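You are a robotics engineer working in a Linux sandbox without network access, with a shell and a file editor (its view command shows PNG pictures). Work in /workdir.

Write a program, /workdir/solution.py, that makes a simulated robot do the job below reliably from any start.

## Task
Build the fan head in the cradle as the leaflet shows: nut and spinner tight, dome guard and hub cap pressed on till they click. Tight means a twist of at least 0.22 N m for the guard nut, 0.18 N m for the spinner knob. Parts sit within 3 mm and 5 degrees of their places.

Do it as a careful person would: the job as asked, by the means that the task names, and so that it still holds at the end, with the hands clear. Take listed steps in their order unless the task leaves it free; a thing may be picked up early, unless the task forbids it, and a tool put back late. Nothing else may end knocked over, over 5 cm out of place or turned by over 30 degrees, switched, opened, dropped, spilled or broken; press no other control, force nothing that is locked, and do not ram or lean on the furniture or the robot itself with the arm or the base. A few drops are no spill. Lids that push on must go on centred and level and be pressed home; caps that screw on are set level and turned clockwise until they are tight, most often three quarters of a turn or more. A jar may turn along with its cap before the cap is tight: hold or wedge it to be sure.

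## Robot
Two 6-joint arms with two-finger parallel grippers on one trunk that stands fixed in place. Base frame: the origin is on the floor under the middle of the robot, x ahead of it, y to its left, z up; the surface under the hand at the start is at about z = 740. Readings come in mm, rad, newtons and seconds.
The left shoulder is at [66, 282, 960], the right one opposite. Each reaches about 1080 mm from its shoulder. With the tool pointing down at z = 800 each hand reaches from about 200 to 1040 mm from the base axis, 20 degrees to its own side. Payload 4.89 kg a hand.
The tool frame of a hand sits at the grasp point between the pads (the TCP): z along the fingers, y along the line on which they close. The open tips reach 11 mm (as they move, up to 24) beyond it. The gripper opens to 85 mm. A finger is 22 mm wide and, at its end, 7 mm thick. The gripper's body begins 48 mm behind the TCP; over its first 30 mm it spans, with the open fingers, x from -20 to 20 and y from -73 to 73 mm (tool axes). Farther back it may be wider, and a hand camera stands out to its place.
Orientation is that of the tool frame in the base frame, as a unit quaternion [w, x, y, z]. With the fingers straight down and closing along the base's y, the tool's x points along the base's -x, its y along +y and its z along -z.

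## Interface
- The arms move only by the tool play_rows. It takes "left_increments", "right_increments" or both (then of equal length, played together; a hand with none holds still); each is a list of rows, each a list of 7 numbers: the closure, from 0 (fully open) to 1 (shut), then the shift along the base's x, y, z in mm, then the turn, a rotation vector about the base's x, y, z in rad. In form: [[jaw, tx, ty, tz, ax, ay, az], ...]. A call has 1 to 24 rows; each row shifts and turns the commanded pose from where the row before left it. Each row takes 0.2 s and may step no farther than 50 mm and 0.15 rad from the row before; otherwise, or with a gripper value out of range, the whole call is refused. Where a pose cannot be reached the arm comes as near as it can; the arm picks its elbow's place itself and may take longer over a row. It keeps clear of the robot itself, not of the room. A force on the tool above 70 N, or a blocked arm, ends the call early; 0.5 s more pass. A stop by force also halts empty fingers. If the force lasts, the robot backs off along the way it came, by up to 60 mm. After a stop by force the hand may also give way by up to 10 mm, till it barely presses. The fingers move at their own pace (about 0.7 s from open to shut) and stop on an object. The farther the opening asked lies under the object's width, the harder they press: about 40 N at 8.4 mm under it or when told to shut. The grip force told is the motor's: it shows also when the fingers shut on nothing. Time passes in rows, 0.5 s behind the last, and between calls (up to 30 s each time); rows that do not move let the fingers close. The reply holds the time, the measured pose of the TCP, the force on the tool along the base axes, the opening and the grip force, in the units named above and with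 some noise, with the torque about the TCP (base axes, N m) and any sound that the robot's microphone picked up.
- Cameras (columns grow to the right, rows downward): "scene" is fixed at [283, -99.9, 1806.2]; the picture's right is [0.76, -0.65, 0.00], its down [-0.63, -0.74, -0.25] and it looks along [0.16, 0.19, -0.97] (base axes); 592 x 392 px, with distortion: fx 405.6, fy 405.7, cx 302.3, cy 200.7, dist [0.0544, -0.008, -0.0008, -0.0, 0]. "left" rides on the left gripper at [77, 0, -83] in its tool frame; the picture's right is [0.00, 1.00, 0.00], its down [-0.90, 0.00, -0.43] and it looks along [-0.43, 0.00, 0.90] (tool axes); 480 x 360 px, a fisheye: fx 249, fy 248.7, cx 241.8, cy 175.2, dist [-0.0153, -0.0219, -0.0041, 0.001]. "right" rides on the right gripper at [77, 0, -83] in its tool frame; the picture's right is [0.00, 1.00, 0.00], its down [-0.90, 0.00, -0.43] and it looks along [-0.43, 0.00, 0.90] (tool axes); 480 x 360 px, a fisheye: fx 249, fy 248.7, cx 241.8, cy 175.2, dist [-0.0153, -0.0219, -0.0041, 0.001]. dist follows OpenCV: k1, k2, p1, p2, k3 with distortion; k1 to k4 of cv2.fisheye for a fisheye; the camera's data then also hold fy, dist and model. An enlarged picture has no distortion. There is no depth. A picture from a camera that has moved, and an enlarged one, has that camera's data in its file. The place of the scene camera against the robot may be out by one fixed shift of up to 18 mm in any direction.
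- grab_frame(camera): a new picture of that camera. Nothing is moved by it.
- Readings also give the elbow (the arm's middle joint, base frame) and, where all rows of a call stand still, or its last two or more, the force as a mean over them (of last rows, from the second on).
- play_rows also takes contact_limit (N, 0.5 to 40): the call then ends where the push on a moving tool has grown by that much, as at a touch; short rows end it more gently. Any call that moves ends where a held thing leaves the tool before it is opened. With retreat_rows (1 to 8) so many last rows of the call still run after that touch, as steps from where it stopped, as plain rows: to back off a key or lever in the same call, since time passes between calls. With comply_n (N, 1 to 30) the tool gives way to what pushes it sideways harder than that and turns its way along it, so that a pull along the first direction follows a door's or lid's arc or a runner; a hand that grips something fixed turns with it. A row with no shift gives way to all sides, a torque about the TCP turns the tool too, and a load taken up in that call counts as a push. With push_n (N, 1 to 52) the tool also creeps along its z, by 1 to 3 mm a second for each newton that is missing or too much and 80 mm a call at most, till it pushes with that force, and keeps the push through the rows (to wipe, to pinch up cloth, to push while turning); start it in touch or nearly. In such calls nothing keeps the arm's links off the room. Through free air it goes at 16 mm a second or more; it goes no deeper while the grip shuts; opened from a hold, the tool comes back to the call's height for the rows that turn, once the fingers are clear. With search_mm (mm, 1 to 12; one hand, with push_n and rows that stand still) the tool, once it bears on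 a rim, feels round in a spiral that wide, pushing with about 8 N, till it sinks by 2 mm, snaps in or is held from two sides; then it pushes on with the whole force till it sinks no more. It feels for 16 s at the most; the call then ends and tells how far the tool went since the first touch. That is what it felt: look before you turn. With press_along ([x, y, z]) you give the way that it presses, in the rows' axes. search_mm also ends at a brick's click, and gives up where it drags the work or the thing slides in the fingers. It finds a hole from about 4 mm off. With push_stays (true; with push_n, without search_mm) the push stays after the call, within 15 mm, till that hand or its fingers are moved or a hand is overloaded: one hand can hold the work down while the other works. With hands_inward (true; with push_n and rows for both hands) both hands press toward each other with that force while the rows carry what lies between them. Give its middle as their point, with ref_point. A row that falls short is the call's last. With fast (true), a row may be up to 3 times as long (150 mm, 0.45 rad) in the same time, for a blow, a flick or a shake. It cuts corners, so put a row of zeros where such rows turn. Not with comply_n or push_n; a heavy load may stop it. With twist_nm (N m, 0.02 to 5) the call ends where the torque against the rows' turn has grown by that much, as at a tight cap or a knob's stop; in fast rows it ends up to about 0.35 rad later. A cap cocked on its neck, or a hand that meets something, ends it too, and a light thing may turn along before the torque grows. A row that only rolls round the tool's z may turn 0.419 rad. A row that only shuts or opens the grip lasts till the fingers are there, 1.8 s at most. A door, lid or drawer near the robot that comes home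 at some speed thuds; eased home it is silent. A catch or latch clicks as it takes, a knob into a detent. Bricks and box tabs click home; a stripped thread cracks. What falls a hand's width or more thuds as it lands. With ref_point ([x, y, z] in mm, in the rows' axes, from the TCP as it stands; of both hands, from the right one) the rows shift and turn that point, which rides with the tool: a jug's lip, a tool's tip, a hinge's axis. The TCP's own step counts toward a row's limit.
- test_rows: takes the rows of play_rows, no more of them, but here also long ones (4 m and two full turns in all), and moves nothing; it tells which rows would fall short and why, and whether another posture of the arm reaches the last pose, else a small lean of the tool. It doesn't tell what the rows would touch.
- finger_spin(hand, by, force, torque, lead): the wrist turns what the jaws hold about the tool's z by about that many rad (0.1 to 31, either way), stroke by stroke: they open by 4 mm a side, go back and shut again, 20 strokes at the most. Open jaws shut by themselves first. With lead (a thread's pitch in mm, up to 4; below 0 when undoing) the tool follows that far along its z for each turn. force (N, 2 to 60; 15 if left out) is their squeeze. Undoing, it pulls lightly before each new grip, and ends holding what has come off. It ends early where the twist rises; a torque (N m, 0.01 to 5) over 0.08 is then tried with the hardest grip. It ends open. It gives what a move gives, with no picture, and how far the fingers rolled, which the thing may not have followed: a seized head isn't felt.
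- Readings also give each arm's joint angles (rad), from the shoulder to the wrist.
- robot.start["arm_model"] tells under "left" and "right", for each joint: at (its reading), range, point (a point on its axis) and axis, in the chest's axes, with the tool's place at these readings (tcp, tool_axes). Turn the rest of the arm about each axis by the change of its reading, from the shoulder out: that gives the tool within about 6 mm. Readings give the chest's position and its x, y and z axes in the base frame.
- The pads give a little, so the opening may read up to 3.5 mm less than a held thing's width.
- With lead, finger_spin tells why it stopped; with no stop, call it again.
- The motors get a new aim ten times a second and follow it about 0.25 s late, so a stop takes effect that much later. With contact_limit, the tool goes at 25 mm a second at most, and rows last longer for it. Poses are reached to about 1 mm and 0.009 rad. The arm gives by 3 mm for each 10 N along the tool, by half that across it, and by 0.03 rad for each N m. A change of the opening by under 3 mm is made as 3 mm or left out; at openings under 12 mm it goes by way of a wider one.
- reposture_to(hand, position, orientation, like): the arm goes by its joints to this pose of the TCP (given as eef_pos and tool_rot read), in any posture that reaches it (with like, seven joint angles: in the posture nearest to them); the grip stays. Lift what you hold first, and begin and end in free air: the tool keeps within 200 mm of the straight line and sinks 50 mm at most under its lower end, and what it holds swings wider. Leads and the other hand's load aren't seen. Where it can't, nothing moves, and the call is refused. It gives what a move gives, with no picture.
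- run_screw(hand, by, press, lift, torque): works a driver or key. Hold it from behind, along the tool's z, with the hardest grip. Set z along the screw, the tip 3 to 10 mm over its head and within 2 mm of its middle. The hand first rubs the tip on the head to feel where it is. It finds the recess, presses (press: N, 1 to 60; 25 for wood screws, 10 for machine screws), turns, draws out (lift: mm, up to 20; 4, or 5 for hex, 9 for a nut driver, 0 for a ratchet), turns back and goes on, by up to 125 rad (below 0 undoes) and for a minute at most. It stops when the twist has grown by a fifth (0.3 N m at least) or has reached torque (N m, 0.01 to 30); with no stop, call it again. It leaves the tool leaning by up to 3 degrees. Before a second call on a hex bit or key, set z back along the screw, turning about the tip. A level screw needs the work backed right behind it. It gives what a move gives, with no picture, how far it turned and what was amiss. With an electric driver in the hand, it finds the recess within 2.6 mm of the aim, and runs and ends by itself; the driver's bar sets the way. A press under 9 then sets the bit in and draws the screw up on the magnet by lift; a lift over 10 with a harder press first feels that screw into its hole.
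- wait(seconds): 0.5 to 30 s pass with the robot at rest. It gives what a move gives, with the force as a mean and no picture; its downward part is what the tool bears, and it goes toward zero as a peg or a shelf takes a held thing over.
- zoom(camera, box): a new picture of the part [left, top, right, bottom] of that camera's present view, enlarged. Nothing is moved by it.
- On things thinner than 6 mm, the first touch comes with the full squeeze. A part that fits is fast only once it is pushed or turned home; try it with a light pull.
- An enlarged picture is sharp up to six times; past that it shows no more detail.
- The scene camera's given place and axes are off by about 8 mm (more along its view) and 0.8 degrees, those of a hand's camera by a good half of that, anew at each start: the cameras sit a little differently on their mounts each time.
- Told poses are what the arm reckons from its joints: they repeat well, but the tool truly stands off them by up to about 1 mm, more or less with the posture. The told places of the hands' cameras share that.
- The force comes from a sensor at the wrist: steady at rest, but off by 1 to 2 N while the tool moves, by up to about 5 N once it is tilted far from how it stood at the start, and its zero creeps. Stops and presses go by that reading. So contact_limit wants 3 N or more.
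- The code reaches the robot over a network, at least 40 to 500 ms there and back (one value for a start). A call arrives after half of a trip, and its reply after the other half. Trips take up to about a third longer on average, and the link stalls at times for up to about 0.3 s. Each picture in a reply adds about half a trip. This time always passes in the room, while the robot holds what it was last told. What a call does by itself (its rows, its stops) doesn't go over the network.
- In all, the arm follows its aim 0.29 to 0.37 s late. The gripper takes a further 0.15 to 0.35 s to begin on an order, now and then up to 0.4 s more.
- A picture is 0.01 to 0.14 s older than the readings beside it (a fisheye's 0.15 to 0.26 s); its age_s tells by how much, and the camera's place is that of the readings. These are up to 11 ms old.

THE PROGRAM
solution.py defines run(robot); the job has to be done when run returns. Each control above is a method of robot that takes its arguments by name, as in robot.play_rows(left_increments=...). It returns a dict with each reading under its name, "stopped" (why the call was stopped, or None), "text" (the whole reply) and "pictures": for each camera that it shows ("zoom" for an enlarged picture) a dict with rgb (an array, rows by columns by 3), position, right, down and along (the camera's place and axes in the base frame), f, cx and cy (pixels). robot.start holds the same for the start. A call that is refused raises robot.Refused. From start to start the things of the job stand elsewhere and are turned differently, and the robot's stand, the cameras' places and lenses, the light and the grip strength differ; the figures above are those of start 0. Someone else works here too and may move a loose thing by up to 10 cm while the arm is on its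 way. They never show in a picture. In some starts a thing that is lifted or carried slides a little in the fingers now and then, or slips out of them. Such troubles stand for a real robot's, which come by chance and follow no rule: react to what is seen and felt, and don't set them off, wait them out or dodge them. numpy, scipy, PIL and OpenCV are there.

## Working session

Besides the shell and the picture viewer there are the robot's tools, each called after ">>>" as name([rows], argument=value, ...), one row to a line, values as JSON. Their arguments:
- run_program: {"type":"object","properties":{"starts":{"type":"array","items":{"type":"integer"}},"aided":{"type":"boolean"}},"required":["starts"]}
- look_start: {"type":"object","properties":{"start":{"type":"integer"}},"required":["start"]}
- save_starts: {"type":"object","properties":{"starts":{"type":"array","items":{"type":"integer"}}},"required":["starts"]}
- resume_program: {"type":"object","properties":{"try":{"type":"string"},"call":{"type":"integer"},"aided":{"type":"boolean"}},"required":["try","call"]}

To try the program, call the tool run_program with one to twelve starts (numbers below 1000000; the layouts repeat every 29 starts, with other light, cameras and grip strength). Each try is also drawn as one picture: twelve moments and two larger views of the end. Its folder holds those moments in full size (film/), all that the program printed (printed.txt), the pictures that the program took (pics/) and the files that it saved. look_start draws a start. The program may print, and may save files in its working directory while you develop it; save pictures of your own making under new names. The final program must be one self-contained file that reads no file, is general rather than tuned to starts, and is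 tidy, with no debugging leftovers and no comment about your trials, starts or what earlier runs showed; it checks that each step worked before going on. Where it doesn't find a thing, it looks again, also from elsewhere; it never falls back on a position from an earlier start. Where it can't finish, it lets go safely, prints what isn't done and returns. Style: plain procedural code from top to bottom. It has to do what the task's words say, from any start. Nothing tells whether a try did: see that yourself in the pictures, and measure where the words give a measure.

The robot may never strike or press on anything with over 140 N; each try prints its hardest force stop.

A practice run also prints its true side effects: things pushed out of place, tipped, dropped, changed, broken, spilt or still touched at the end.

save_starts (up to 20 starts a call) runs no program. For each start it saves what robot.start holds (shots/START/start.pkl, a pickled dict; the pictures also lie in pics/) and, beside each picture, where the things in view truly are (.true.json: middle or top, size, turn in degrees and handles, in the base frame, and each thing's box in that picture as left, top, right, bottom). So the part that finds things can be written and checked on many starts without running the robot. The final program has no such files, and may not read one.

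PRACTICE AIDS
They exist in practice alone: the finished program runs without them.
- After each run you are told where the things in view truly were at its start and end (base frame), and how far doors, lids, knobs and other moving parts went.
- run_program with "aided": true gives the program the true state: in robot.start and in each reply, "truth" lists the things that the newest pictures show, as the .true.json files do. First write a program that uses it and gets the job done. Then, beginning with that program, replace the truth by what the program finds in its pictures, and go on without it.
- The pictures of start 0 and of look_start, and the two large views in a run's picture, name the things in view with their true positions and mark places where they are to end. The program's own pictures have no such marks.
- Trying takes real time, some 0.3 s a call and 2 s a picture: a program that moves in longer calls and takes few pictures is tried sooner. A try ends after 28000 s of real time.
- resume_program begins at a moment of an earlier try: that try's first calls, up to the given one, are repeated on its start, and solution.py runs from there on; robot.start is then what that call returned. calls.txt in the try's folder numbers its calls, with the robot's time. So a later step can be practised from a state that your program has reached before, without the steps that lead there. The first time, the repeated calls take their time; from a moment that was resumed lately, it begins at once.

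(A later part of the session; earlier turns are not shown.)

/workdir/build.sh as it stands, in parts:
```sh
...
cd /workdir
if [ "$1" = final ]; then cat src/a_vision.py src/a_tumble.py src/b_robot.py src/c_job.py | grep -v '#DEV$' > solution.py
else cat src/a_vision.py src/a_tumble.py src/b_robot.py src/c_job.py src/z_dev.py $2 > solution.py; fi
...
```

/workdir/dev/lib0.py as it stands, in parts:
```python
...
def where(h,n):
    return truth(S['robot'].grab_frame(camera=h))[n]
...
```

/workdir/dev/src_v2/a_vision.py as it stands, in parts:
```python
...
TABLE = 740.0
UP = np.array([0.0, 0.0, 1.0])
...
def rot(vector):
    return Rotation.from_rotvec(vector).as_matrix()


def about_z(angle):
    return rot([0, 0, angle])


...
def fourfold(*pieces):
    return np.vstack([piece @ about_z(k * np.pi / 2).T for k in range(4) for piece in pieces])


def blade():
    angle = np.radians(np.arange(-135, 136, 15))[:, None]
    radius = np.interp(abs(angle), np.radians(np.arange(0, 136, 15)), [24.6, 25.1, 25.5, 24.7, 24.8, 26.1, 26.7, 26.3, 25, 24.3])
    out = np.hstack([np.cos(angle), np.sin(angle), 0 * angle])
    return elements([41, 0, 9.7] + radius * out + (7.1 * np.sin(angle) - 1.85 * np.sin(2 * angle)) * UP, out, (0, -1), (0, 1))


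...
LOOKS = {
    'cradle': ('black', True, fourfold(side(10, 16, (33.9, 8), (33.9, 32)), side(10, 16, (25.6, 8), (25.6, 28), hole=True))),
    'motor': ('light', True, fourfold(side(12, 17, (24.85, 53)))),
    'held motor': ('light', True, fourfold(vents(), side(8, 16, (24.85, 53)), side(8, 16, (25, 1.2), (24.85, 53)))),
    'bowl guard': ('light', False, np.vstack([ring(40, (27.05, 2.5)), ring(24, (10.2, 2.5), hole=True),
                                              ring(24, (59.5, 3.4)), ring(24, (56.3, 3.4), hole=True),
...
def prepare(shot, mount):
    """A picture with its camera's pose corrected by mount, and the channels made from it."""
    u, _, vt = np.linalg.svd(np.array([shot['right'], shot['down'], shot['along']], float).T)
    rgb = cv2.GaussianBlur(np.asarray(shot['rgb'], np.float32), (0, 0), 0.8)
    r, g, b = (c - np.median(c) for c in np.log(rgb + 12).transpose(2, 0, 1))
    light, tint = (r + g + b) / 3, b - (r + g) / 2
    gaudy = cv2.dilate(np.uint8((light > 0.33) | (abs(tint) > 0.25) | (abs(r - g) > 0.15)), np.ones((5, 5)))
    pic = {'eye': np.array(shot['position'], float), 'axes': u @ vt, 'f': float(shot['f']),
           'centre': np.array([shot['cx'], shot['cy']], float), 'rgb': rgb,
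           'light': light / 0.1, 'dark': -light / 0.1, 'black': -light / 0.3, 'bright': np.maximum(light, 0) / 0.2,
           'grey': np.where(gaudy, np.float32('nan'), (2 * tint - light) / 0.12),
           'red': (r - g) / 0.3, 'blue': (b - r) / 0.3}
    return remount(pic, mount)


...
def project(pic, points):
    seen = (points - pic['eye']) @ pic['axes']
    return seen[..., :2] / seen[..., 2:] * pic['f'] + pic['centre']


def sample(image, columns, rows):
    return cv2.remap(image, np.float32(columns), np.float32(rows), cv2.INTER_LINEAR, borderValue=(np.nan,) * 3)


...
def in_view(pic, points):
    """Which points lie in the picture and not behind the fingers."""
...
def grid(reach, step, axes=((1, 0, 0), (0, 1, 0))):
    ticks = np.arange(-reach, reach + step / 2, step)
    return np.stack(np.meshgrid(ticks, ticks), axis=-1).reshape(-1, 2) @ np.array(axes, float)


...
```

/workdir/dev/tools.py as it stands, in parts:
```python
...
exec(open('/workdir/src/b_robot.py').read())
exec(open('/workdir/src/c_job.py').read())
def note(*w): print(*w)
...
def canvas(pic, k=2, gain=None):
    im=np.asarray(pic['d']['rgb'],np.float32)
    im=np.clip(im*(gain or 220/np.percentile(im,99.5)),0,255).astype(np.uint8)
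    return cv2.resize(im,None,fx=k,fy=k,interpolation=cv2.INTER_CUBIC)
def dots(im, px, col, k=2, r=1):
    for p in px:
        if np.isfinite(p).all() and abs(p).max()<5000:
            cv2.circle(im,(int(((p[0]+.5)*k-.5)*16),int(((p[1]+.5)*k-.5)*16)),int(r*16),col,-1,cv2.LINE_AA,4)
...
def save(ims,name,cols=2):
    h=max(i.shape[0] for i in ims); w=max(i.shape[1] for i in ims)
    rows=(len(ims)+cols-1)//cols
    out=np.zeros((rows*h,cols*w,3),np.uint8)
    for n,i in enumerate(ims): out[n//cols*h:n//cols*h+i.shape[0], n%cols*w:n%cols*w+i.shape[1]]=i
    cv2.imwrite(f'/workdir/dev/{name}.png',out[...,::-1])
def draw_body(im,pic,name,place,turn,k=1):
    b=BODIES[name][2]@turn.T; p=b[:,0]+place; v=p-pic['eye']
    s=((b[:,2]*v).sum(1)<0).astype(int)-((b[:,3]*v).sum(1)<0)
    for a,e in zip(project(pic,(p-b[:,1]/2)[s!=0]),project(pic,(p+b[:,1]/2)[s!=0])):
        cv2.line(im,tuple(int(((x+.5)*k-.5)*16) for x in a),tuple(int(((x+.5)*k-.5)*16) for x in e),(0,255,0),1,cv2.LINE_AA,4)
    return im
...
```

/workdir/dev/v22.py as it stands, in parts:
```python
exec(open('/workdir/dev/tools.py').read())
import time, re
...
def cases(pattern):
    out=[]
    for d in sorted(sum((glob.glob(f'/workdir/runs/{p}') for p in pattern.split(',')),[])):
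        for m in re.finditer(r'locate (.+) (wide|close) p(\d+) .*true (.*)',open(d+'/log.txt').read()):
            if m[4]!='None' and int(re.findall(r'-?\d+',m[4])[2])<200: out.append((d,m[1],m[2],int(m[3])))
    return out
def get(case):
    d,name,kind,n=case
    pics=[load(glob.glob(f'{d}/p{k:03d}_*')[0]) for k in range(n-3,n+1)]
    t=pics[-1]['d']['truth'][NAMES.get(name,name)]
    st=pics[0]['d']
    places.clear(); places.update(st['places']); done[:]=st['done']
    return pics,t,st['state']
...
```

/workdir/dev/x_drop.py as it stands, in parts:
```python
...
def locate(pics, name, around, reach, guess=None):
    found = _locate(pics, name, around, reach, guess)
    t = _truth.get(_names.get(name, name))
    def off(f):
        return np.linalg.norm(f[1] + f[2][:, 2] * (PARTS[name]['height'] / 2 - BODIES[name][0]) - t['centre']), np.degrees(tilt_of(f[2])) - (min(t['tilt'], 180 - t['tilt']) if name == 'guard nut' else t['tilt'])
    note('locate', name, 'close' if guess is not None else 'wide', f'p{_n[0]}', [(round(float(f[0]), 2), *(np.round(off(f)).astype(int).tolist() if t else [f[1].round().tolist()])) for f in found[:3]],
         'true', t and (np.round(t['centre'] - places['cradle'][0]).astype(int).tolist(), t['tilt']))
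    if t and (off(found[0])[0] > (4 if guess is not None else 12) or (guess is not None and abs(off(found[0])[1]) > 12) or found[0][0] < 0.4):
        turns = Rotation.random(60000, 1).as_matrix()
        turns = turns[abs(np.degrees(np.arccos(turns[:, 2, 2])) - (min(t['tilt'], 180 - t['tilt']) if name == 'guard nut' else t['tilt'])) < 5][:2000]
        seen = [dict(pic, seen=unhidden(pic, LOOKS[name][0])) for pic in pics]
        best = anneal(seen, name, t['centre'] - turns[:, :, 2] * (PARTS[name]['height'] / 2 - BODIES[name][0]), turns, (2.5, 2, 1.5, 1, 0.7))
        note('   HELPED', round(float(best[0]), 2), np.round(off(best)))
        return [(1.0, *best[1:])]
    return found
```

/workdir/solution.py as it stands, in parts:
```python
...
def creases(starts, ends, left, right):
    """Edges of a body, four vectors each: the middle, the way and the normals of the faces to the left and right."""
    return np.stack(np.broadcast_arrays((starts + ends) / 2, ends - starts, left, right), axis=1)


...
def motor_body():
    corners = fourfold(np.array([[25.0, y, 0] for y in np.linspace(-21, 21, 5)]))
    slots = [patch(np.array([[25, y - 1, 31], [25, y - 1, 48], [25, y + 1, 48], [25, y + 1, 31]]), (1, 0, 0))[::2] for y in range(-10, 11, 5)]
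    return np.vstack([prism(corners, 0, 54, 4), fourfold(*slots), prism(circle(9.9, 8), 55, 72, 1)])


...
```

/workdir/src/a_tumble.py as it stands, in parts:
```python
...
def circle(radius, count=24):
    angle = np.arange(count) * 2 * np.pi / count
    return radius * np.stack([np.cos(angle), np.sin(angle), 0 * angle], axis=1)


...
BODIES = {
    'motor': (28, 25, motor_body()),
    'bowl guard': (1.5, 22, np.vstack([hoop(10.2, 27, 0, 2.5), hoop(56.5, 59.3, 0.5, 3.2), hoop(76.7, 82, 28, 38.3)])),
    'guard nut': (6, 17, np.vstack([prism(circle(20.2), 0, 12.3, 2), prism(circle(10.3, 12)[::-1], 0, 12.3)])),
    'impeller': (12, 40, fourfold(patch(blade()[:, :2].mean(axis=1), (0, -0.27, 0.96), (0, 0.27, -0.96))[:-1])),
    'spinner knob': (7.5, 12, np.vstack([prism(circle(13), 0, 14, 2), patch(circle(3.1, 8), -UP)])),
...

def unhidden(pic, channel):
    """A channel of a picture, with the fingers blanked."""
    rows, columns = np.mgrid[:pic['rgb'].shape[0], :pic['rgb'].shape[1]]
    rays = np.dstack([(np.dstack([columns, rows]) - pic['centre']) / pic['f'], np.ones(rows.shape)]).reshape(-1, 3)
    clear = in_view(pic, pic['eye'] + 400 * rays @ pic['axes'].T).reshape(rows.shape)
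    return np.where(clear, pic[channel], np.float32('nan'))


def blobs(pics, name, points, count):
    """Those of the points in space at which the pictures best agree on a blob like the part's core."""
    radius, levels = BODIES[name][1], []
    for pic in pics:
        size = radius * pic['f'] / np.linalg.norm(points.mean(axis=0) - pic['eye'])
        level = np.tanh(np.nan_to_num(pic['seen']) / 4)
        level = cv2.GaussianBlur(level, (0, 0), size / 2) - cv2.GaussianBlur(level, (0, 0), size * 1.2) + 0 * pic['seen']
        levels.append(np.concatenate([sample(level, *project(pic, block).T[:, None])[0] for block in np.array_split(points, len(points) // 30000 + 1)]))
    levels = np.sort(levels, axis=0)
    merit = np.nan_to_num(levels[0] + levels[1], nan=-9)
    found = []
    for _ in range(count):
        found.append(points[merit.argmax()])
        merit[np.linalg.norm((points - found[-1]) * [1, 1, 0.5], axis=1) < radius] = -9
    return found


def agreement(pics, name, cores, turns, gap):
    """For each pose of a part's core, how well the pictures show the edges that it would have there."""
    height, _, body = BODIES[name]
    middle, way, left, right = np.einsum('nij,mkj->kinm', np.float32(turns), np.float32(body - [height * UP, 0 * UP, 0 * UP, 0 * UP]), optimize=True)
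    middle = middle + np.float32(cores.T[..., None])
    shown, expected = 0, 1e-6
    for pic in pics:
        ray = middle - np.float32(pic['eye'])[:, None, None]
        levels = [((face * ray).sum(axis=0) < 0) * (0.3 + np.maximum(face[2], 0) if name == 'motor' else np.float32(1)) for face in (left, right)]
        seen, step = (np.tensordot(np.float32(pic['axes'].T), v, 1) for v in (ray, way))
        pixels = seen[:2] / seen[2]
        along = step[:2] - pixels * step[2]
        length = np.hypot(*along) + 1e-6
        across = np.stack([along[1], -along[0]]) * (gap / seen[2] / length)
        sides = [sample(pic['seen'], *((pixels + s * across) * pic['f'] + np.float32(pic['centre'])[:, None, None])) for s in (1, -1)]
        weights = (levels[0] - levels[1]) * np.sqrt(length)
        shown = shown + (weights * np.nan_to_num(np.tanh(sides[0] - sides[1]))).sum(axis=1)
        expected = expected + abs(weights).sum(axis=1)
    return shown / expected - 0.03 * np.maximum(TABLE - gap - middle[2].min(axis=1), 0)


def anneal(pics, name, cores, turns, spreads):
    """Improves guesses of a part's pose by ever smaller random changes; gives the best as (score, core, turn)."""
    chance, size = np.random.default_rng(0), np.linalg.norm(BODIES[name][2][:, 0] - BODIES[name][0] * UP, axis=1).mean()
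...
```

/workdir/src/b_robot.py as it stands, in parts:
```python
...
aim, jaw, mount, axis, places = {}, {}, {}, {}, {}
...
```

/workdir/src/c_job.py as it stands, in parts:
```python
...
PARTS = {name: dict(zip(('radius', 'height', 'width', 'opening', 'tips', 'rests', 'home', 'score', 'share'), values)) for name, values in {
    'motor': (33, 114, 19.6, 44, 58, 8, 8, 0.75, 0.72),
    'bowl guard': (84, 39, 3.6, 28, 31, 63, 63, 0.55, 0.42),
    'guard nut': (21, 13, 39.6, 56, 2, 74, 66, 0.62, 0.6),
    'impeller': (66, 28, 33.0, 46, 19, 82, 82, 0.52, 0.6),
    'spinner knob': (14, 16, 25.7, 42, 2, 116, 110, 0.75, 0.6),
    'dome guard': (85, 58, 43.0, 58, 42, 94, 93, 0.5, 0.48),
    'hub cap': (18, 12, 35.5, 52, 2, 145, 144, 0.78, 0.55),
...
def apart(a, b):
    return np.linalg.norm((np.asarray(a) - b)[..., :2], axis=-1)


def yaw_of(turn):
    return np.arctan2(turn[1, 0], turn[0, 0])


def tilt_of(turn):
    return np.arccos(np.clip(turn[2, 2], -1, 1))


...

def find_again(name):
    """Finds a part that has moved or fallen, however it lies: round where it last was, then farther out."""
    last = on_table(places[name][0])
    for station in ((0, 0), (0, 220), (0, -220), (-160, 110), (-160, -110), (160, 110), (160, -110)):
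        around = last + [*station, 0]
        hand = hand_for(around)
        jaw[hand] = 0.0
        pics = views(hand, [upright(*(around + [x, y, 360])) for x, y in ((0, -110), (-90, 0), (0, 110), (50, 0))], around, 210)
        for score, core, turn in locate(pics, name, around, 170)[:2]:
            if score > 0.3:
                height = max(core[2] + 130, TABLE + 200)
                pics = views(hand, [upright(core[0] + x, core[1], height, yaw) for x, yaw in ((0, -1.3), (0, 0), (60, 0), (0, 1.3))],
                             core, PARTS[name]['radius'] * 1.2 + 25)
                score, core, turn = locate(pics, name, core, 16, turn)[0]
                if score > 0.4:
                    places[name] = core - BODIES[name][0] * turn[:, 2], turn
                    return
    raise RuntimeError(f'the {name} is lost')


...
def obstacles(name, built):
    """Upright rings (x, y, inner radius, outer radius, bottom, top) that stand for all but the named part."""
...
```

```bash
cd /workdir && python3 - <<'EOF'
p='src/a_tumble.py'
s=open(p).read()
i=s.index("def blobs(")
s=s[:i]+'''def blobs(pics, name, points, count):
    """Those of the points in space at which the pictures best agree on a blob like the part's core."""
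    radius, levels = BODIES[name][1], []
    for pic in pics:
        size = radius * pic['f'] / np.linalg.norm(points.mean(axis=0) - pic['eye'])
        level = cv2.GaussianBlur(np.tanh(np.nan_to_num(pic['seen']) / 6), (0, 0), size / 2.5)
        around = np.sort([np.roll(level, shift[:2].astype(int), (0, 1)) for shift in circle(1.8 * size, 10)], axis=0)
        level = level - around[-3] + 0 * pic['seen']
        levels.append(np.concatenate([sample(level, *project(pic, block).T[:, None])[0] for block in np.array_split(points, len(points) // 30000 + 1)]))
    levels = np.sort(levels, axis=0)
    merit = np.nan_to_num(levels[0] / 2 + levels[1] + np.fmax(levels[1], levels[2]) / 2, nan=-9)
    found = []
    for _ in range(count):
        found.append(points[merit.argmax()])
        merit[np.linalg.norm((points - found[-1]) * [1, 1, 0.6], axis=1) < min(radius, 20)] = -9
    return found


def agreement(pics, name, cores, turns, gap):
    """For each pose of a part's core, how well the pictures show the edges that it would have there."""
    height, _, body = BODIES[name]
    middle, way, left, right = np.einsum('nij,mkj->kinm', np.float32(turns), np.float32(body - [height * UP, 0 * UP, 0 * UP, 0 * UP]), optimize=True)
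    middle = middle + np.float32(cores.T[..., None])
    shown, expected = 0, 1e-6
    for pic in pics:
        ray = middle - np.float32(pic['eye'])[:, None, None]
        levels = [((face * ray).sum(axis=0) < 0) * (0.3 + np.maximum(face[2], 0) if name == 'motor' else np.float32(1)) for face in (left, right)]
        seen, step = (np.tensordot(np.float32(pic['axes'].T), v, 1) for v in (ray, way))
        pixels = seen[:2] / seen[2]
        along = step[:2] - pixels * step[2]
        length = np.hypot(*along) + 1e-6
        across = np.stack([along[1], -along[0]]) * ((gap / seen[2] + 0.8 / pic['f']) / length)
        sides = [sample(pic['seen'], *((pixels + s * across) * pic['f'] + np.float32(pic['centre'])[:, None, None])) for s in (1, -1)]
        weights = (levels[0] - levels[1]) * np.sqrt(length)
        shown = shown + (weights * np.nan_to_num(np.tanh(sides[0] - sides[1]))).sum(axis=1)
        expected = expected + abs(weights).sum(axis=1)
    return shown / expected - 0.03 * np.maximum(TABLE - gap - middle[2].min(axis=1), 0)


def anneal(pics, name, cores, turns, spreads):
    """Improves guesses of a part's pose by ever smaller random changes; gives the best as (score, core, turn)."""
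    chance, size = np.random.default_rng(0), np.linalg.norm(BODIES[name][2][:, 0] - BODIES[name][0] * UP, axis=1).mean()
    for spread in spreads:
        scores = agreement(pics, name, cores, turns, 0.3 + 0.35 * spread)
        order = np.argsort(-scores)
        best = scores[order[0]], cores[order[0]], turns[order[0]]
        parents = np.resize(order[:15], 300)
        noise = chance.normal(size=(2, len(parents), 3)) * spread * np.linspace(0, 1, len(parents))[:, None]
        cores, turns = cores[parents] + noise[0] * [1, 1, 1.5], rot(noise[1] * 1.5 / size) @ turns[parents]
    return best


def locate(pics, name, around, reach, guess=None):
    """The likeliest poses of a part's core near a point, however the part lies, as (score, core, turn), best first."""
    pics = [dict(pic, seen=unhidden(pic, TUMBLED.get(name, LOOKS[name][0]))) for pic in pics]
    turns = Rotation.random(1500, 0).as_matrix()
    if name not in ('motor', 'spinner knob', 'hub cap'):
        turns[turns[:, 2, 2] < 0, :, 1:] *= -1
    if guess is None:
        points = np.vstack([around + grid(reach, 4) + z * UP for z in range(2, 165, 5)])
        starts = [(core - 24 * UP * (name == 'motor'), turns) for core in blobs(pics, name, points, 20)]
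    else:
        starts = [(around, few) for few in np.split(turns, 6)] + [(around, guess[None])]
    found = [anneal(pics, name, core + 0 * turns[:, 0], turns, (8, 7, 6, 5, 4, 3, 2)) for core, turns in starts]
    found = sorted(found, key=lambda f: -f[0])[:6]
    if name in ('spinner knob', 'hub cap'):
        found += [(score, core, turn * [1, -1, -1]) for score, core, turn in found]
    found = [anneal(pics, name, core[None], turn[None], (5, 4, 3, 3, 2, 2, 1.5, 1, 1, 0.7, 0.7)) for _, core, turn in found]
    found = sorted(found, key=lambda f: -f[0])
    return [f for k, f in enumerate(found) if all(np.linalg.norm(f[1] - better[1]) > 20 for better in found[:k])]
'''
s=s.replace("def unhidden(","TUMBLED = {'guard nut': 'slate'}\n\n\ndef unhidden(")
open(p,'w').write(s)
p='src/a_vision.py'
s=open(p).read()
s=s.replace("""           'red': (r""","""           'slate': np.where((abs(tint) > 0.25) | (abs(r - g) > 0.15), np.float32('nan'), (2 * tint - light) / 0.25),
           'red': (r""")
open(p,'w').write(s)
EOF
export OMP_NUM_THREADS=1 OPENBLAS_NUM_THREADS=1; python3 dev/v22.py '034_*' wide . | sed 's/np.float64//g';python3 dev/v22.py '034_*' close . | sed 's/np.float64//g'
```

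```text
034_start0 motor wide 45 [(0.37, 163, 98), (0.32, 157, 72), (0.18, 135, 84), (0.18, 207, -34)] [0, -27, 63] 52
034_start1 guard nut wide 25 [(0.83, 134, 65), (0.72, 3, 8)] [-101, -43, 6] 0
034_start1 guard nut wide 35 [(0.84, 135, 64), (0.74, 3, 9)] [-101, -43, 6] 0
034_start1 guard nut wide 43 [(0.85, 198, 61), (0.79, 144, 62), (0.76, 3, 9)] [-171, -41, 6] 0
034_start3 motor wide 53 [(0.54, 35, -51), (0.52, 24, 59), (0.36, 173, 94), (0.31, 193, 76)] [26, -1, 61] 55
034_start3 guard nut wide 99 [(0.29, 22, 53), (0.28, 185, 77), (0.25, 144, 77)] [-73, 22, 6] 180
034_start6 guard nut wide 116 [(0.73, 241, 60), (0.4, 225, 64), (0.36, 296, 78), (0.26, 296, 35)] [-66, 15, 6] 0
motor 8/10 score min/med ((0.68), (0.72)) false max 0.54 err mean [1.12 0.88] s 3.6
bowl guard 10/10 score min/med ((0.65), (0.895)) false max 0.26 err mean [1.6 0.8] s 7.2
guard nut 7/12 score min/med ((0.48), (0.73)) false max 0.85 err mean [2.71 5.  ] s 3.0
impeller 4/4 score min/med ((0.71), (0.89)) false max 0.29 err mean [2.25 2.  ] s 2.1
spinner knob 2/2 score min/med ((0.68), (0.815)) false max 0.0 err mean [ 2. 34.] s 3.3
034_start6 bowl guard close 60 [(0.73, 4, 2)] [5, 197, 19] 0
034_start6 spinner knob close 194 [(0.48, 3, -55)] [14, 56, 79] 149
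motor 10/10 score min/med ((0.67), (0.71)) false max 0.0 err mean [1.4 0.3] s 1.4
bowl guard 9/10 score min/med ((0.48), (0.76)) false max 0.0 err mean [1.89 0.78] s 3.1
guard nut 12/12 score min/med ((0.48), (0.71)) false max 0.0 err mean [2.08 3.  ] s 1.2
impeller 4/4 score min/med ((0.79), (0.9099999999999999)) false max 0.0 err mean [1.25 1.25] s 0.8
spinner knob 1/2 score min/med ((0.92), (0.92)) false max 0.0 err mean [1. 0.] s 1.6
```

```bash
cd /workdir && cat > dev/v24.py <<'EOF'
src=open('/workdir/dev/v22.py').read().split("if __name__")[0]; exec(src)
ims=[]
for a in sys.argv[1:]:
    run,n,*k=a.split(':')
    c=[c for c in cases(run) if c[3]==int(n)][0]
    pics,t,st=get(c); name=c[1]
    f=locate(pics,name,st['around'],170) if c[2]=='wide' else locate(pics,name,st['core'],16,st['turn'])
    for j in (k[0] if k else '3'):
        pic=pics[int(j)]
        im=canvas(pic,1,gain=200/np.percentile(pic['d']['rgb'],97))
        for s,core,turn in f[:2]: draw_body(im,pic,name,core-BODIES[name][0]*turn[:,2],turn)
        dots(im,project(pic,np.array([t['centre']])),(255,255,0),1,2)
        ims.append(im)
save(ims,'m1',3)
EOF
python3 dev/v24.py 034_start1:43 034_start6:116 034_start3:99 034_start3:53 034_start6:60:1 034_start6:194:1
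```

```text
(no output)
```

View /workdir/dev/m1.png

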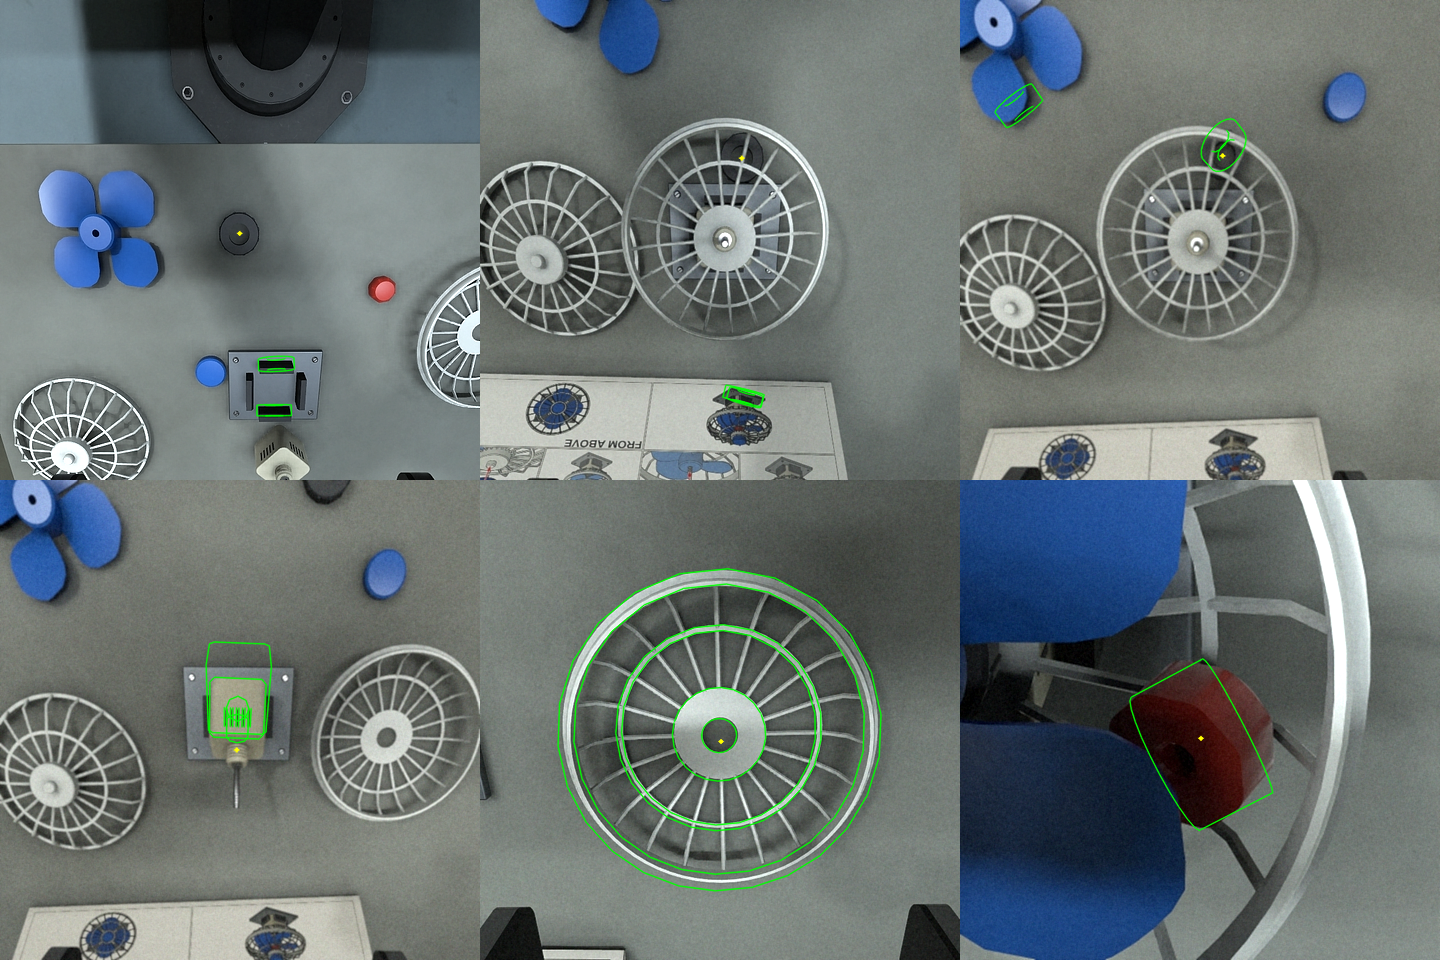

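```bash
cd /workdir && cat > src/a_tumble.py <<'EOF'


# ---------------------------------------------------------------- finding a part that lies anyhow

def circle(radius, count=24):
    angle = np.arange(count) * 2 * np.pi / count
    return radius * np.stack([np.cos(angle), np.sin(angle), 0 * angle], axis=1)


def creases(starts, ends, left, right):
    """Edges of a body, four vectors each: the middle, the way and the normals of the faces to the left and right."""
    return np.stack(np.broadcast_arrays((starts + ends) / 2, ends - starts, left, right), axis=-2).reshape(-1, 4, 3)


def lathe(*profile, shape=circle(1), flanks=0):
    """The edges of a body whose cross-section runs anticlockwise through these (radius, height).
    The section's first sides, as many as flanks, also show as upright edges."""
    rings = np.array([radius * shape + height * UP for radius, height in profile])
    ahead, above = np.roll(rings, -1, axis=1), np.roll(rings, -1, axis=0)
    faces = np.cross(np.roll(shape, -1, axis=0) - shape, above - rings)
    faces /= np.linalg.norm(faces, axis=2, keepdims=True)
    edges = np.vstack([creases(rings, ahead, faces, np.roll(faces, 1, axis=0)),
                       creases(*(a[:flanks] for a in (rings, above, np.roll(faces, 1, axis=1), faces)))])
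    return edges[edges[:, 1].any(axis=1) & ((edges[:, 2] * edges[:, 3]).sum(axis=1) < 0.999)]


def wire(inner, outer, low, high):
    return lathe((outer, low), (outer, high), (inner, high), (inner, low))


def patch(corners, face, back=(0, 0, 0)):
    """The outline of a spot on a face, which runs clockwise if the spot is dark; with a back, of a thin sheet."""
    return creases(corners, np.roll(corners, -1, axis=0), face, back)


def motor_body():
    square = fourfold(np.array([[1, y, 0] for y in np.linspace(-0.86, 0.86, 5)]))
    slots = [patch(np.array([[25, y - 1, 31], [25, y - 1, 48], [25, y + 1, 48], [25, y + 1, 31]]), (1, 0, 0))[::2] for y in range(-10, 11, 5)]
    return np.vstack([lathe(*((25, z) for z in np.linspace(0, 54, 5)), (0, 54), (0, 0), shape=square, flanks=4), fourfold(*slots),
                      creases(*np.array([[[0, 0, 0]], [[0, 0, 0]]]), UP, UP)[:0]])


# Per part: the picture channel in which it stands out however it lies, the height and radius of its
# core, which shows as a blob from every side, and its edges.
BODIES = {
    'motor': ('light', 28, 25, motor_body()),
    'bowl guard': ('light', 1.5, 22, np.vstack([wire(10.2, 27, 0, 2.5), wire(56.5, 59.3, 0.5, 3.2), lathe((83.6, 29), (80, 38.3), (76.7, 38.3), (76.7, 29))])),
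    'guard nut': ('slate', 6.2, 17, lathe((20.1, 0), (20.1, 6), (20.1, 12.4), (10.3, 12.4), (10.3, 0), flanks=2)),
    'impeller': ('blue', 12, 40, fourfold(patch(blade()[:, :2].mean(axis=1), (0, -0.27, 0.96), (0, 0.27, -0.96))[:-1])),
    'spinner knob': ('ruddy', 7.5, 12, np.vstack([lathe((13, 0), (13, 6), (13, 12), (10.2, 16), (0, 16), (0, 0), flanks=3), patch(circle(3.1, 8), -UP)])),
    'dome guard': ('light', 50, 18, np.vstack([wire(0, 21.8, 46, 51), wire(48.3, 51.2, 36.3, 39.1), wire(80.1, 83.8, 0, 11.1)])),
    'hub cap': ('blue', 6, 15, np.vstack([lathe((18, 0), (18, 5), (18, 10.3), (16.5, 12), (0, 12), (0, 0), flanks=2), patch(circle(5, 8), -UP)])),
}


def unhidden(pic, name, wires):
    """The picture with the part's channel as 'seen': the fingers are blanked, and wires up to that thick painted over."""
    rows, columns = np.mgrid[:pic['rgb'].shape[0], :pic['rgb'].shape[1]]
    rays = np.dstack([(np.dstack([columns, rows]) - pic['centre']) / pic['f'], np.ones(rows.shape)]).reshape(-1, 3)
    clear, level = in_view(pic, pic['eye'] + 400 * rays @ pic['axes'].T).reshape(rows.shape), pic[BODIES[name][0]]
    if wires:
        level = cv2.morphologyEx(np.nan_to_num(level), cv2.MORPH_CLOSE, cv2.getStructuringElement(cv2.MORPH_ELLIPSE, (wires, wires))) + 0 * level
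    return dict(pic, seen=np.where(clear, level, np.float32('nan')))


def blobs(pics, name, points, count):
    """Those of the points in space at which the pictures best agree on a blob like the part's core."""
    radius, levels = BODIES[name][2], []
    for pic in pics:
        size = radius * pic['f'] / np.linalg.norm(points.mean(axis=0) - pic['eye'])
        level = cv2.GaussianBlur(np.tanh(np.nan_to_num(pic['seen']) / 6), (0, 0), size / 2.5)
        around = np.sort([np.roll(level, shift[:2].astype(int), (0, 1)) for shift in circle(1.8 * size, 10)], axis=0)
        level = level - around[-3] + 0 * pic['seen']
        levels.append(np.concatenate([sample(level, *project(pic, block).T[:, None])[0] for block in np.array_split(points, len(points) // 30000 + 1)]))
    levels = np.sort(levels, axis=0)
    merit = np.nan_to_num(levels[0] / 2 + levels[1] + np.fmax(levels[1], levels[2]) / 2, nan=-9)
    found = []
    for _ in range(count):
        found.append(points[merit.argmax()])
        merit[np.linalg.norm((points - found[-1]) * [1, 1, 0.6], axis=1) < min(radius, 20)] = -9
    return found


def agreement(pics, name, cores, turns, gap):
    """For each pose of a part's core, how well the pictures show the edges that it would have there."""
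    _, height, _, body = BODIES[name]
    middle, way, left, right = np.einsum('nij,mkj->kinm', np.float32(turns), np.float32(body - np.outer([height, 0, 0, 0], UP)), optimize=True)
    middle = middle + np.float32(cores.T[..., None])
    shown, expected = 0, 1e-6
    for pic in pics:
        ray = middle - np.float32(pic['eye'])[:, None, None]
        levels = [((face * ray).sum(axis=0) < 0) * (0.3 + np.maximum(face[2], 0) if name == 'motor' else np.float32(1)) for face in (left, right)]
        seen, step = (np.tensordot(np.float32(pic['axes'].T), v, 1) for v in (ray, way))
        pixels = seen[:2] / seen[2]
        along = step[:2] - pixels * step[2]
        length = np.hypot(*along) + 1e-6
        across = np.stack([along[1], -along[0]]) * ((gap / seen[2] + 0.8 / pic['f']) / length)
        sides = [sample(pic['seen'], *((pixels + s * across) * pic['f'] + np.float32(pic['centre'])[:, None, None])) for s in (1, -1)]
        weights = (levels[0] - levels[1]) * np.sqrt(length)
        shown = shown + (weights * np.nan_to_num(np.tanh(sides[0] - sides[1]))).sum(axis=1)
        expected = expected + abs(weights).sum(axis=1)
    return shown / expected - 0.03 * np.maximum(TABLE - gap - middle[2].min(axis=1), 0)


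def anneal(pics, name, core, turns, spreads):
    """Improves guesses of a part's pose by ever smaller random changes; gives the best as (score, core, turn)."""
    chance, size = np.random.default_rng(0), np.linalg.norm(BODIES[name][3][:, 0] - BODIES[name][1] * UP, axis=1).mean()
    cores = np.tile(core, (len(turns), 1))
    for spread in spreads:
        scores = agreement(pics, name, cores, turns, 0.3 + 0.35 * spread)
        order = np.argsort(-scores)
        best = scores[order[0]], cores[order[0]], turns[order[0]]
        parents = np.resize(order[:15], 300)
        noise = chance.normal(size=(2, len(parents), 3)) * spread * np.linspace(0, 1, len(parents))[:, None]
        cores, turns = cores[parents] + noise[0] * [1, 1, 1.5], rot(noise[1] * 1.5 / size) @ turns[parents]
    return best


def locate(pics, name, points, guess=None):
    """The likeliest poses of a part, however it lies, as (score, core, turn), best first: with its
    core near any of many points, or, given a guess of its turn, near one point."""
    pics = [unhidden(pic, name, 7 * (guess is None and name in ('guard nut', 'spinner knob', 'hub cap'))) for pic in pics]
    turns = Rotation.random(1500, 0).as_matrix()
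    if name not in ('motor', 'spinner knob', 'hub cap'):
        turns[turns[:, 2, 2] < 0, :, 1:] *= -1
    if guess is not None:
        starts = [(points, few) for few in np.split(turns, 6) + [guess[None]]]
    elif name == 'motor':
        starts = [(core - 24 * UP, few) for core in blobs(pics, name, points, 12) for few in np.split(turns, 5)]
    else:
        starts = [(core, turns) for core in blobs(pics, name, points, 20)]
    found = sorted((anneal(pics, name, *start, (8, 7, 6, 5, 4, 3, 2)) for start in starts), key=lambda f: -f[0])[:8]
    if name in ('spinner knob', 'hub cap'):
        found += [(score, core, turn * [1, -1, -1]) for score, core, turn in found]
    found = sorted((anneal(pics, name, core, turn[None], (5, 4, 3, 3, 2, 2, 1.5, 1, 1, 0.7, 0.7)) for _, core, turn in found), key=lambda f: -f[0])
    return [f for k, f in enumerate(found) if all(np.linalg.norm(f[1] - better[1]) > 20 for better in found[:k])]
EOF
python3 - <<'EOF'
import re
p='src/a_tumble.py'
s=open(p).read()
s=s.replace("""fourfold(*slots),
                      creases(*np.array([[[0, 0, 0]], [[0, 0, 0]]]), UP, UP)[:0]])""","fourfold(*slots)])")
open(p,'w').write(s)
p='src/a_vision.py'
s=open(p).read()
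s=s.replace("""           'red': (r""","""           'ruddy': np.where(b - g > 0.3, np.float32('nan'), (r - g) / 0.3),
           'red': (r""")
open(p,'w').write(s)
for p in ('src/c_job.py','dev/x_drop.py','dev/v22.py','dev/v24.py','dev/tools.py'):
    s=open(p).read()
    s=s.replace("BODIES[name][2]","BODIES[name][3]").replace("BODIES[name][0]","BODIES[name][1]")
    s=s.replace("locate(pics,name,st['around'],170)","locate(pics,name,resting_points(name,st['around']))").replace("locate(pics,name,st['core'],16,st['turn'])","locate(pics,name,st['core'],st['turn'])")
    s=s.replace("locate(pics, name, around, 170)","locate(pics, name, resting_points(name, around))").replace("locate(pics, name, core, 16, turn)","locate(pics, name, core, turn)")
    s=s.replace("around, reach, guess","points, guess") if 'x_drop' in p else s
    s=s.replace("[dict(pic, seen=unhidden(pic, LOOKS[name][0])) for pic in pics]","[unhidden(pic, name, 0) for pic in pics]")
    s=s.replace("t['centre'] - turns[:, :, 2] * (PARTS[name]['height'] / 2 - BODIES[name][1]), turns","t['centre'] - turns[:, :, 2] * (PARTS[name]['height'] / 2 - BODIES[name][1]), turns")
    if 'c_job' in p:
        s=s.replace("def find_again(",'''def resting_points(name, around):
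    """The points in space round a place at which a part's core could be, with the part lying on the table or on another thing."""
    spots, radius = around + grid(170, 4), PARTS[name]['radius']
    x, y, _, outer, _, top = obstacles(name, done).T
    floor = (top * (np.hypot(spots[:, :1] - x, spots[:, 1:2] - y) < outer + radius)).max(axis=1)
    walled = (apart(spots, places['cradle'][0]) < 42) * (name == 'guard nut')
    return np.vstack([spots[(z < floor + radius + BODIES[name][1]) & (z > 36 * walled)] + z * UP for z in range(2, 180, 5)])


def find_again(''')
    open(p,'w').write(s)
p='src/a_tumble.py'
s=open(p).read()
s=s.replace("np.tile(core, (len(turns), 1))","core + 0 * turns[:, 0]")
open(p,'w').write(s)
EOF
export OMP_NUM_THREADS=1 OPENBLAS_NUM_THREADS=1; python3 dev/v22.py '034_*' wide . | sed 's/np.float64//g';python3 dev/v22.py '034_*' close . | sed 's/np.float64//g'
```

```text
034_start1 guard nut wide 25 [(0.84, 135, 65), (0.8, 84, 74), (0.64, 2, 5), (0.45, 248, 72)] [-101, -43, 6] 0
034_start1 guard nut wide 35 [(0.85, 135, 64), (0.81, 84, 73), (0.66, 3, 9), (0.45, 239, 73)] [-101, -43, 6] 0
034_start1 guard nut wide 43 [(0.91, 201, 60), (0.81, 144, 62), (0.7, 2, 7), (0.68, 186, 82)] [-171, -41, 6] 0
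034_start3 guard nut wide 99 [(0.58, 57, 86), (0.42, 229, 73), (0.39, 87, 89)] [-73, 22, 6] 180
034_start3 guard nut wide 109 [(0.56, 55, 76), (0.49, 68, 73), (0.48, 3, 8), (0.41, 94, 88)] [-73, 22, 6] 180
034_start3 guard nut wide 129 [(0.57, 64, 86), (0.39, 88, 90), (0.38, 108, 90), (0.38, 76, 88)] [-86, 8, 6] 180
034_start6 guard nut wide 98 [(0.7, 217, 57), (0.57, 2, 30), (0.4, 172, 72)] [-36, 7, 74] 178
034_start6 guard nut wide 116 [(0.58, 240, 58), (0.44, 99, 87), (0.4, 185, 74), (0.38, 17, 71)] [-66, 15, 6] 0
motor 10/10 score min/med ((0.74), (0.905)) false max 0.0 err mean [1.3 2.3] s 4.8
bowl guard 10/10 score min/med ((0.72), (0.9450000000000001)) false max 0.26 err mean [3.9 1.1] s 7.9
guard nut 4/12 score min/med ((0.59), (0.68)) false max 0.91 err mean [4.  5.5] s 4.0
impeller 4/4 score min/med ((0.71), (0.89)) false max 0.31 err mean [2.25 2.5 ] s 2.2
spinner knob 2/2 score min/med ((0.59), (0.7749999999999999)) false max 0.04 err mean [ 2.5 46.5] s 5.0
034_start0 bowl guard close 79 [(0.87, 4, 1)] [-58, 219, 19] 0
034_start0 guard nut close 111 [(0.45, 4, -6)] [-25, 23, 87] 91
034_start6 guard nut close 120 [(0.42, 3, 10)] [-66, 15, 6] 0
034_start6 guard nut close 130 [(0.69, 3, 10)] [-159, 61, 6] 0
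034_start6 spinner knob close 194 [(0.56, 4, -120)] [14, 56, 79] 149
motor 10/10 score min/med ((0.75), (0.825)) false max 0.0 err mean [1.6 0.5] s 1.2
bowl guard 9/10 score min/med ((0.57), (0.87)) false max 0.0 err mean [2.56 1.  ] s 3.2
guard nut 9/12 score min/med ((0.59), (0.63)) false max 0.0 err mean [2.   2.78] s 1.4
impeller 4/4 score min/med ((0.79), (0.9099999999999999)) false max 0.0 err mean [1.25 1.25] s 0.8
spinner knob 1/2 score min/med ((0.93), (0.93)) false max 0.0 err mean [1. 0.] s 2.2
```

```bash
cd /workdir && cat > dev/v25.py <<'EOF'
src=open('/workdir/dev/v22.py').read().split("if __name__")[0]; exec(src)
# score against height and size for parts that truly stand
for name in sys.argv[2:]:
  print(name)
  for c in cases(sys.argv[1]):
    if c[2]!='close' or c[1]!=name: continue
    pics,t,st=get(c)
    if t['tilt'] not in (0,180) or t['foot_top_z'][0]>741: continue
    seen=[unhidden(p,name,0) for p in pics]
    f=locate(pics,name,st['core'],st['turn'])[0]
    base=np.array([*f[1][:2],TABLE+BODIES[name][1]])
    pts=base+grid(3,0.4)
    row=[agreement(seen,name,pts+z*UP,np.tile(about_z(yaw_of(f[2])),(len(pts),1,1)),0.55).max() for z in (-2,0,2,4)]
    print('  ',c[3],t['tilt'],round(float(f[0]),2),f[1]-[*t['centre'][:2],base[2]],round(np.degrees(tilt_of(f[2]))),np.array(row))
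EOF
python3 dev/v25.py '034_*' 'bowl guard' 'guard nut'; python3 dev/v24.py 034_start6:130:012 034_start6:120:1 034_start0:111:1 034_start0:79:0
```

```text
bowl guard
   79 0 0.87 [-1.7  -0.5   2.82] 1 [0.52 0.81 0.86 0.86]
   97 0 0.87 [-1.52 -0.31  2.2 ] 1 [0.55 0.83 0.86 0.84]
   79 0 0.89 [-1.28  0.87  2.37] 1 [0.55 0.84 0.88 0.86]
   89 0 0.89 [-0.39  0.94  2.41] 1 [0.56 0.83 0.88 0.86]
   60 0 0.87 [ 0.67 -0.83  2.12] 1 [0.46 0.79 0.87 0.81]
   78 0 0.87 [ 0.12 -1.37  1.94] 1 [0.48 0.8  0.86 0.82]
   88 0 0.91 [ 0.58 -0.52  1.88] 2 [0.54 0.85 0.89 0.83]
guard nut
   29 0 0.61 [ 0.14 -0.59  0.41] 3 [0.45 0.55 0.54 0.43]
   39 0 0.59 [ 0.28 -0.1   2.01] 8 [0.32 0.48 0.5  0.42]
   47 0 0.68 [ 0.59 -0.06  1.02] 5 [0.41 0.59 0.57 0.49]
   103 180 0.63 [-0.83  1.33  1.98] 1 [0.41 0.58 0.61 0.57]
   113 180 0.6 [-0.8   1.29  1.18] 2 [0.45 0.59 0.59 0.52]
   123 180 0.86 [-1.1   0.38  1.21] 1 [0.63 0.83 0.83 0.74]
   133 180 0.75 [-0.97  0.57  1.34] 2 [0.52 0.71 0.73 0.63]
   110 180 0.73 [ 0.7  -0.19  1.08] 2 [0.54 0.7  0.69 0.58]
   120 0 0.42 [ 0.65 -0.52  2.7 ] 10 [0.21 0.31 0.33 0.3 ]
   130 0 0.69 [ 0.49 -0.54  2.75] 10 [0.43 0.58 0.61 0.55]
```

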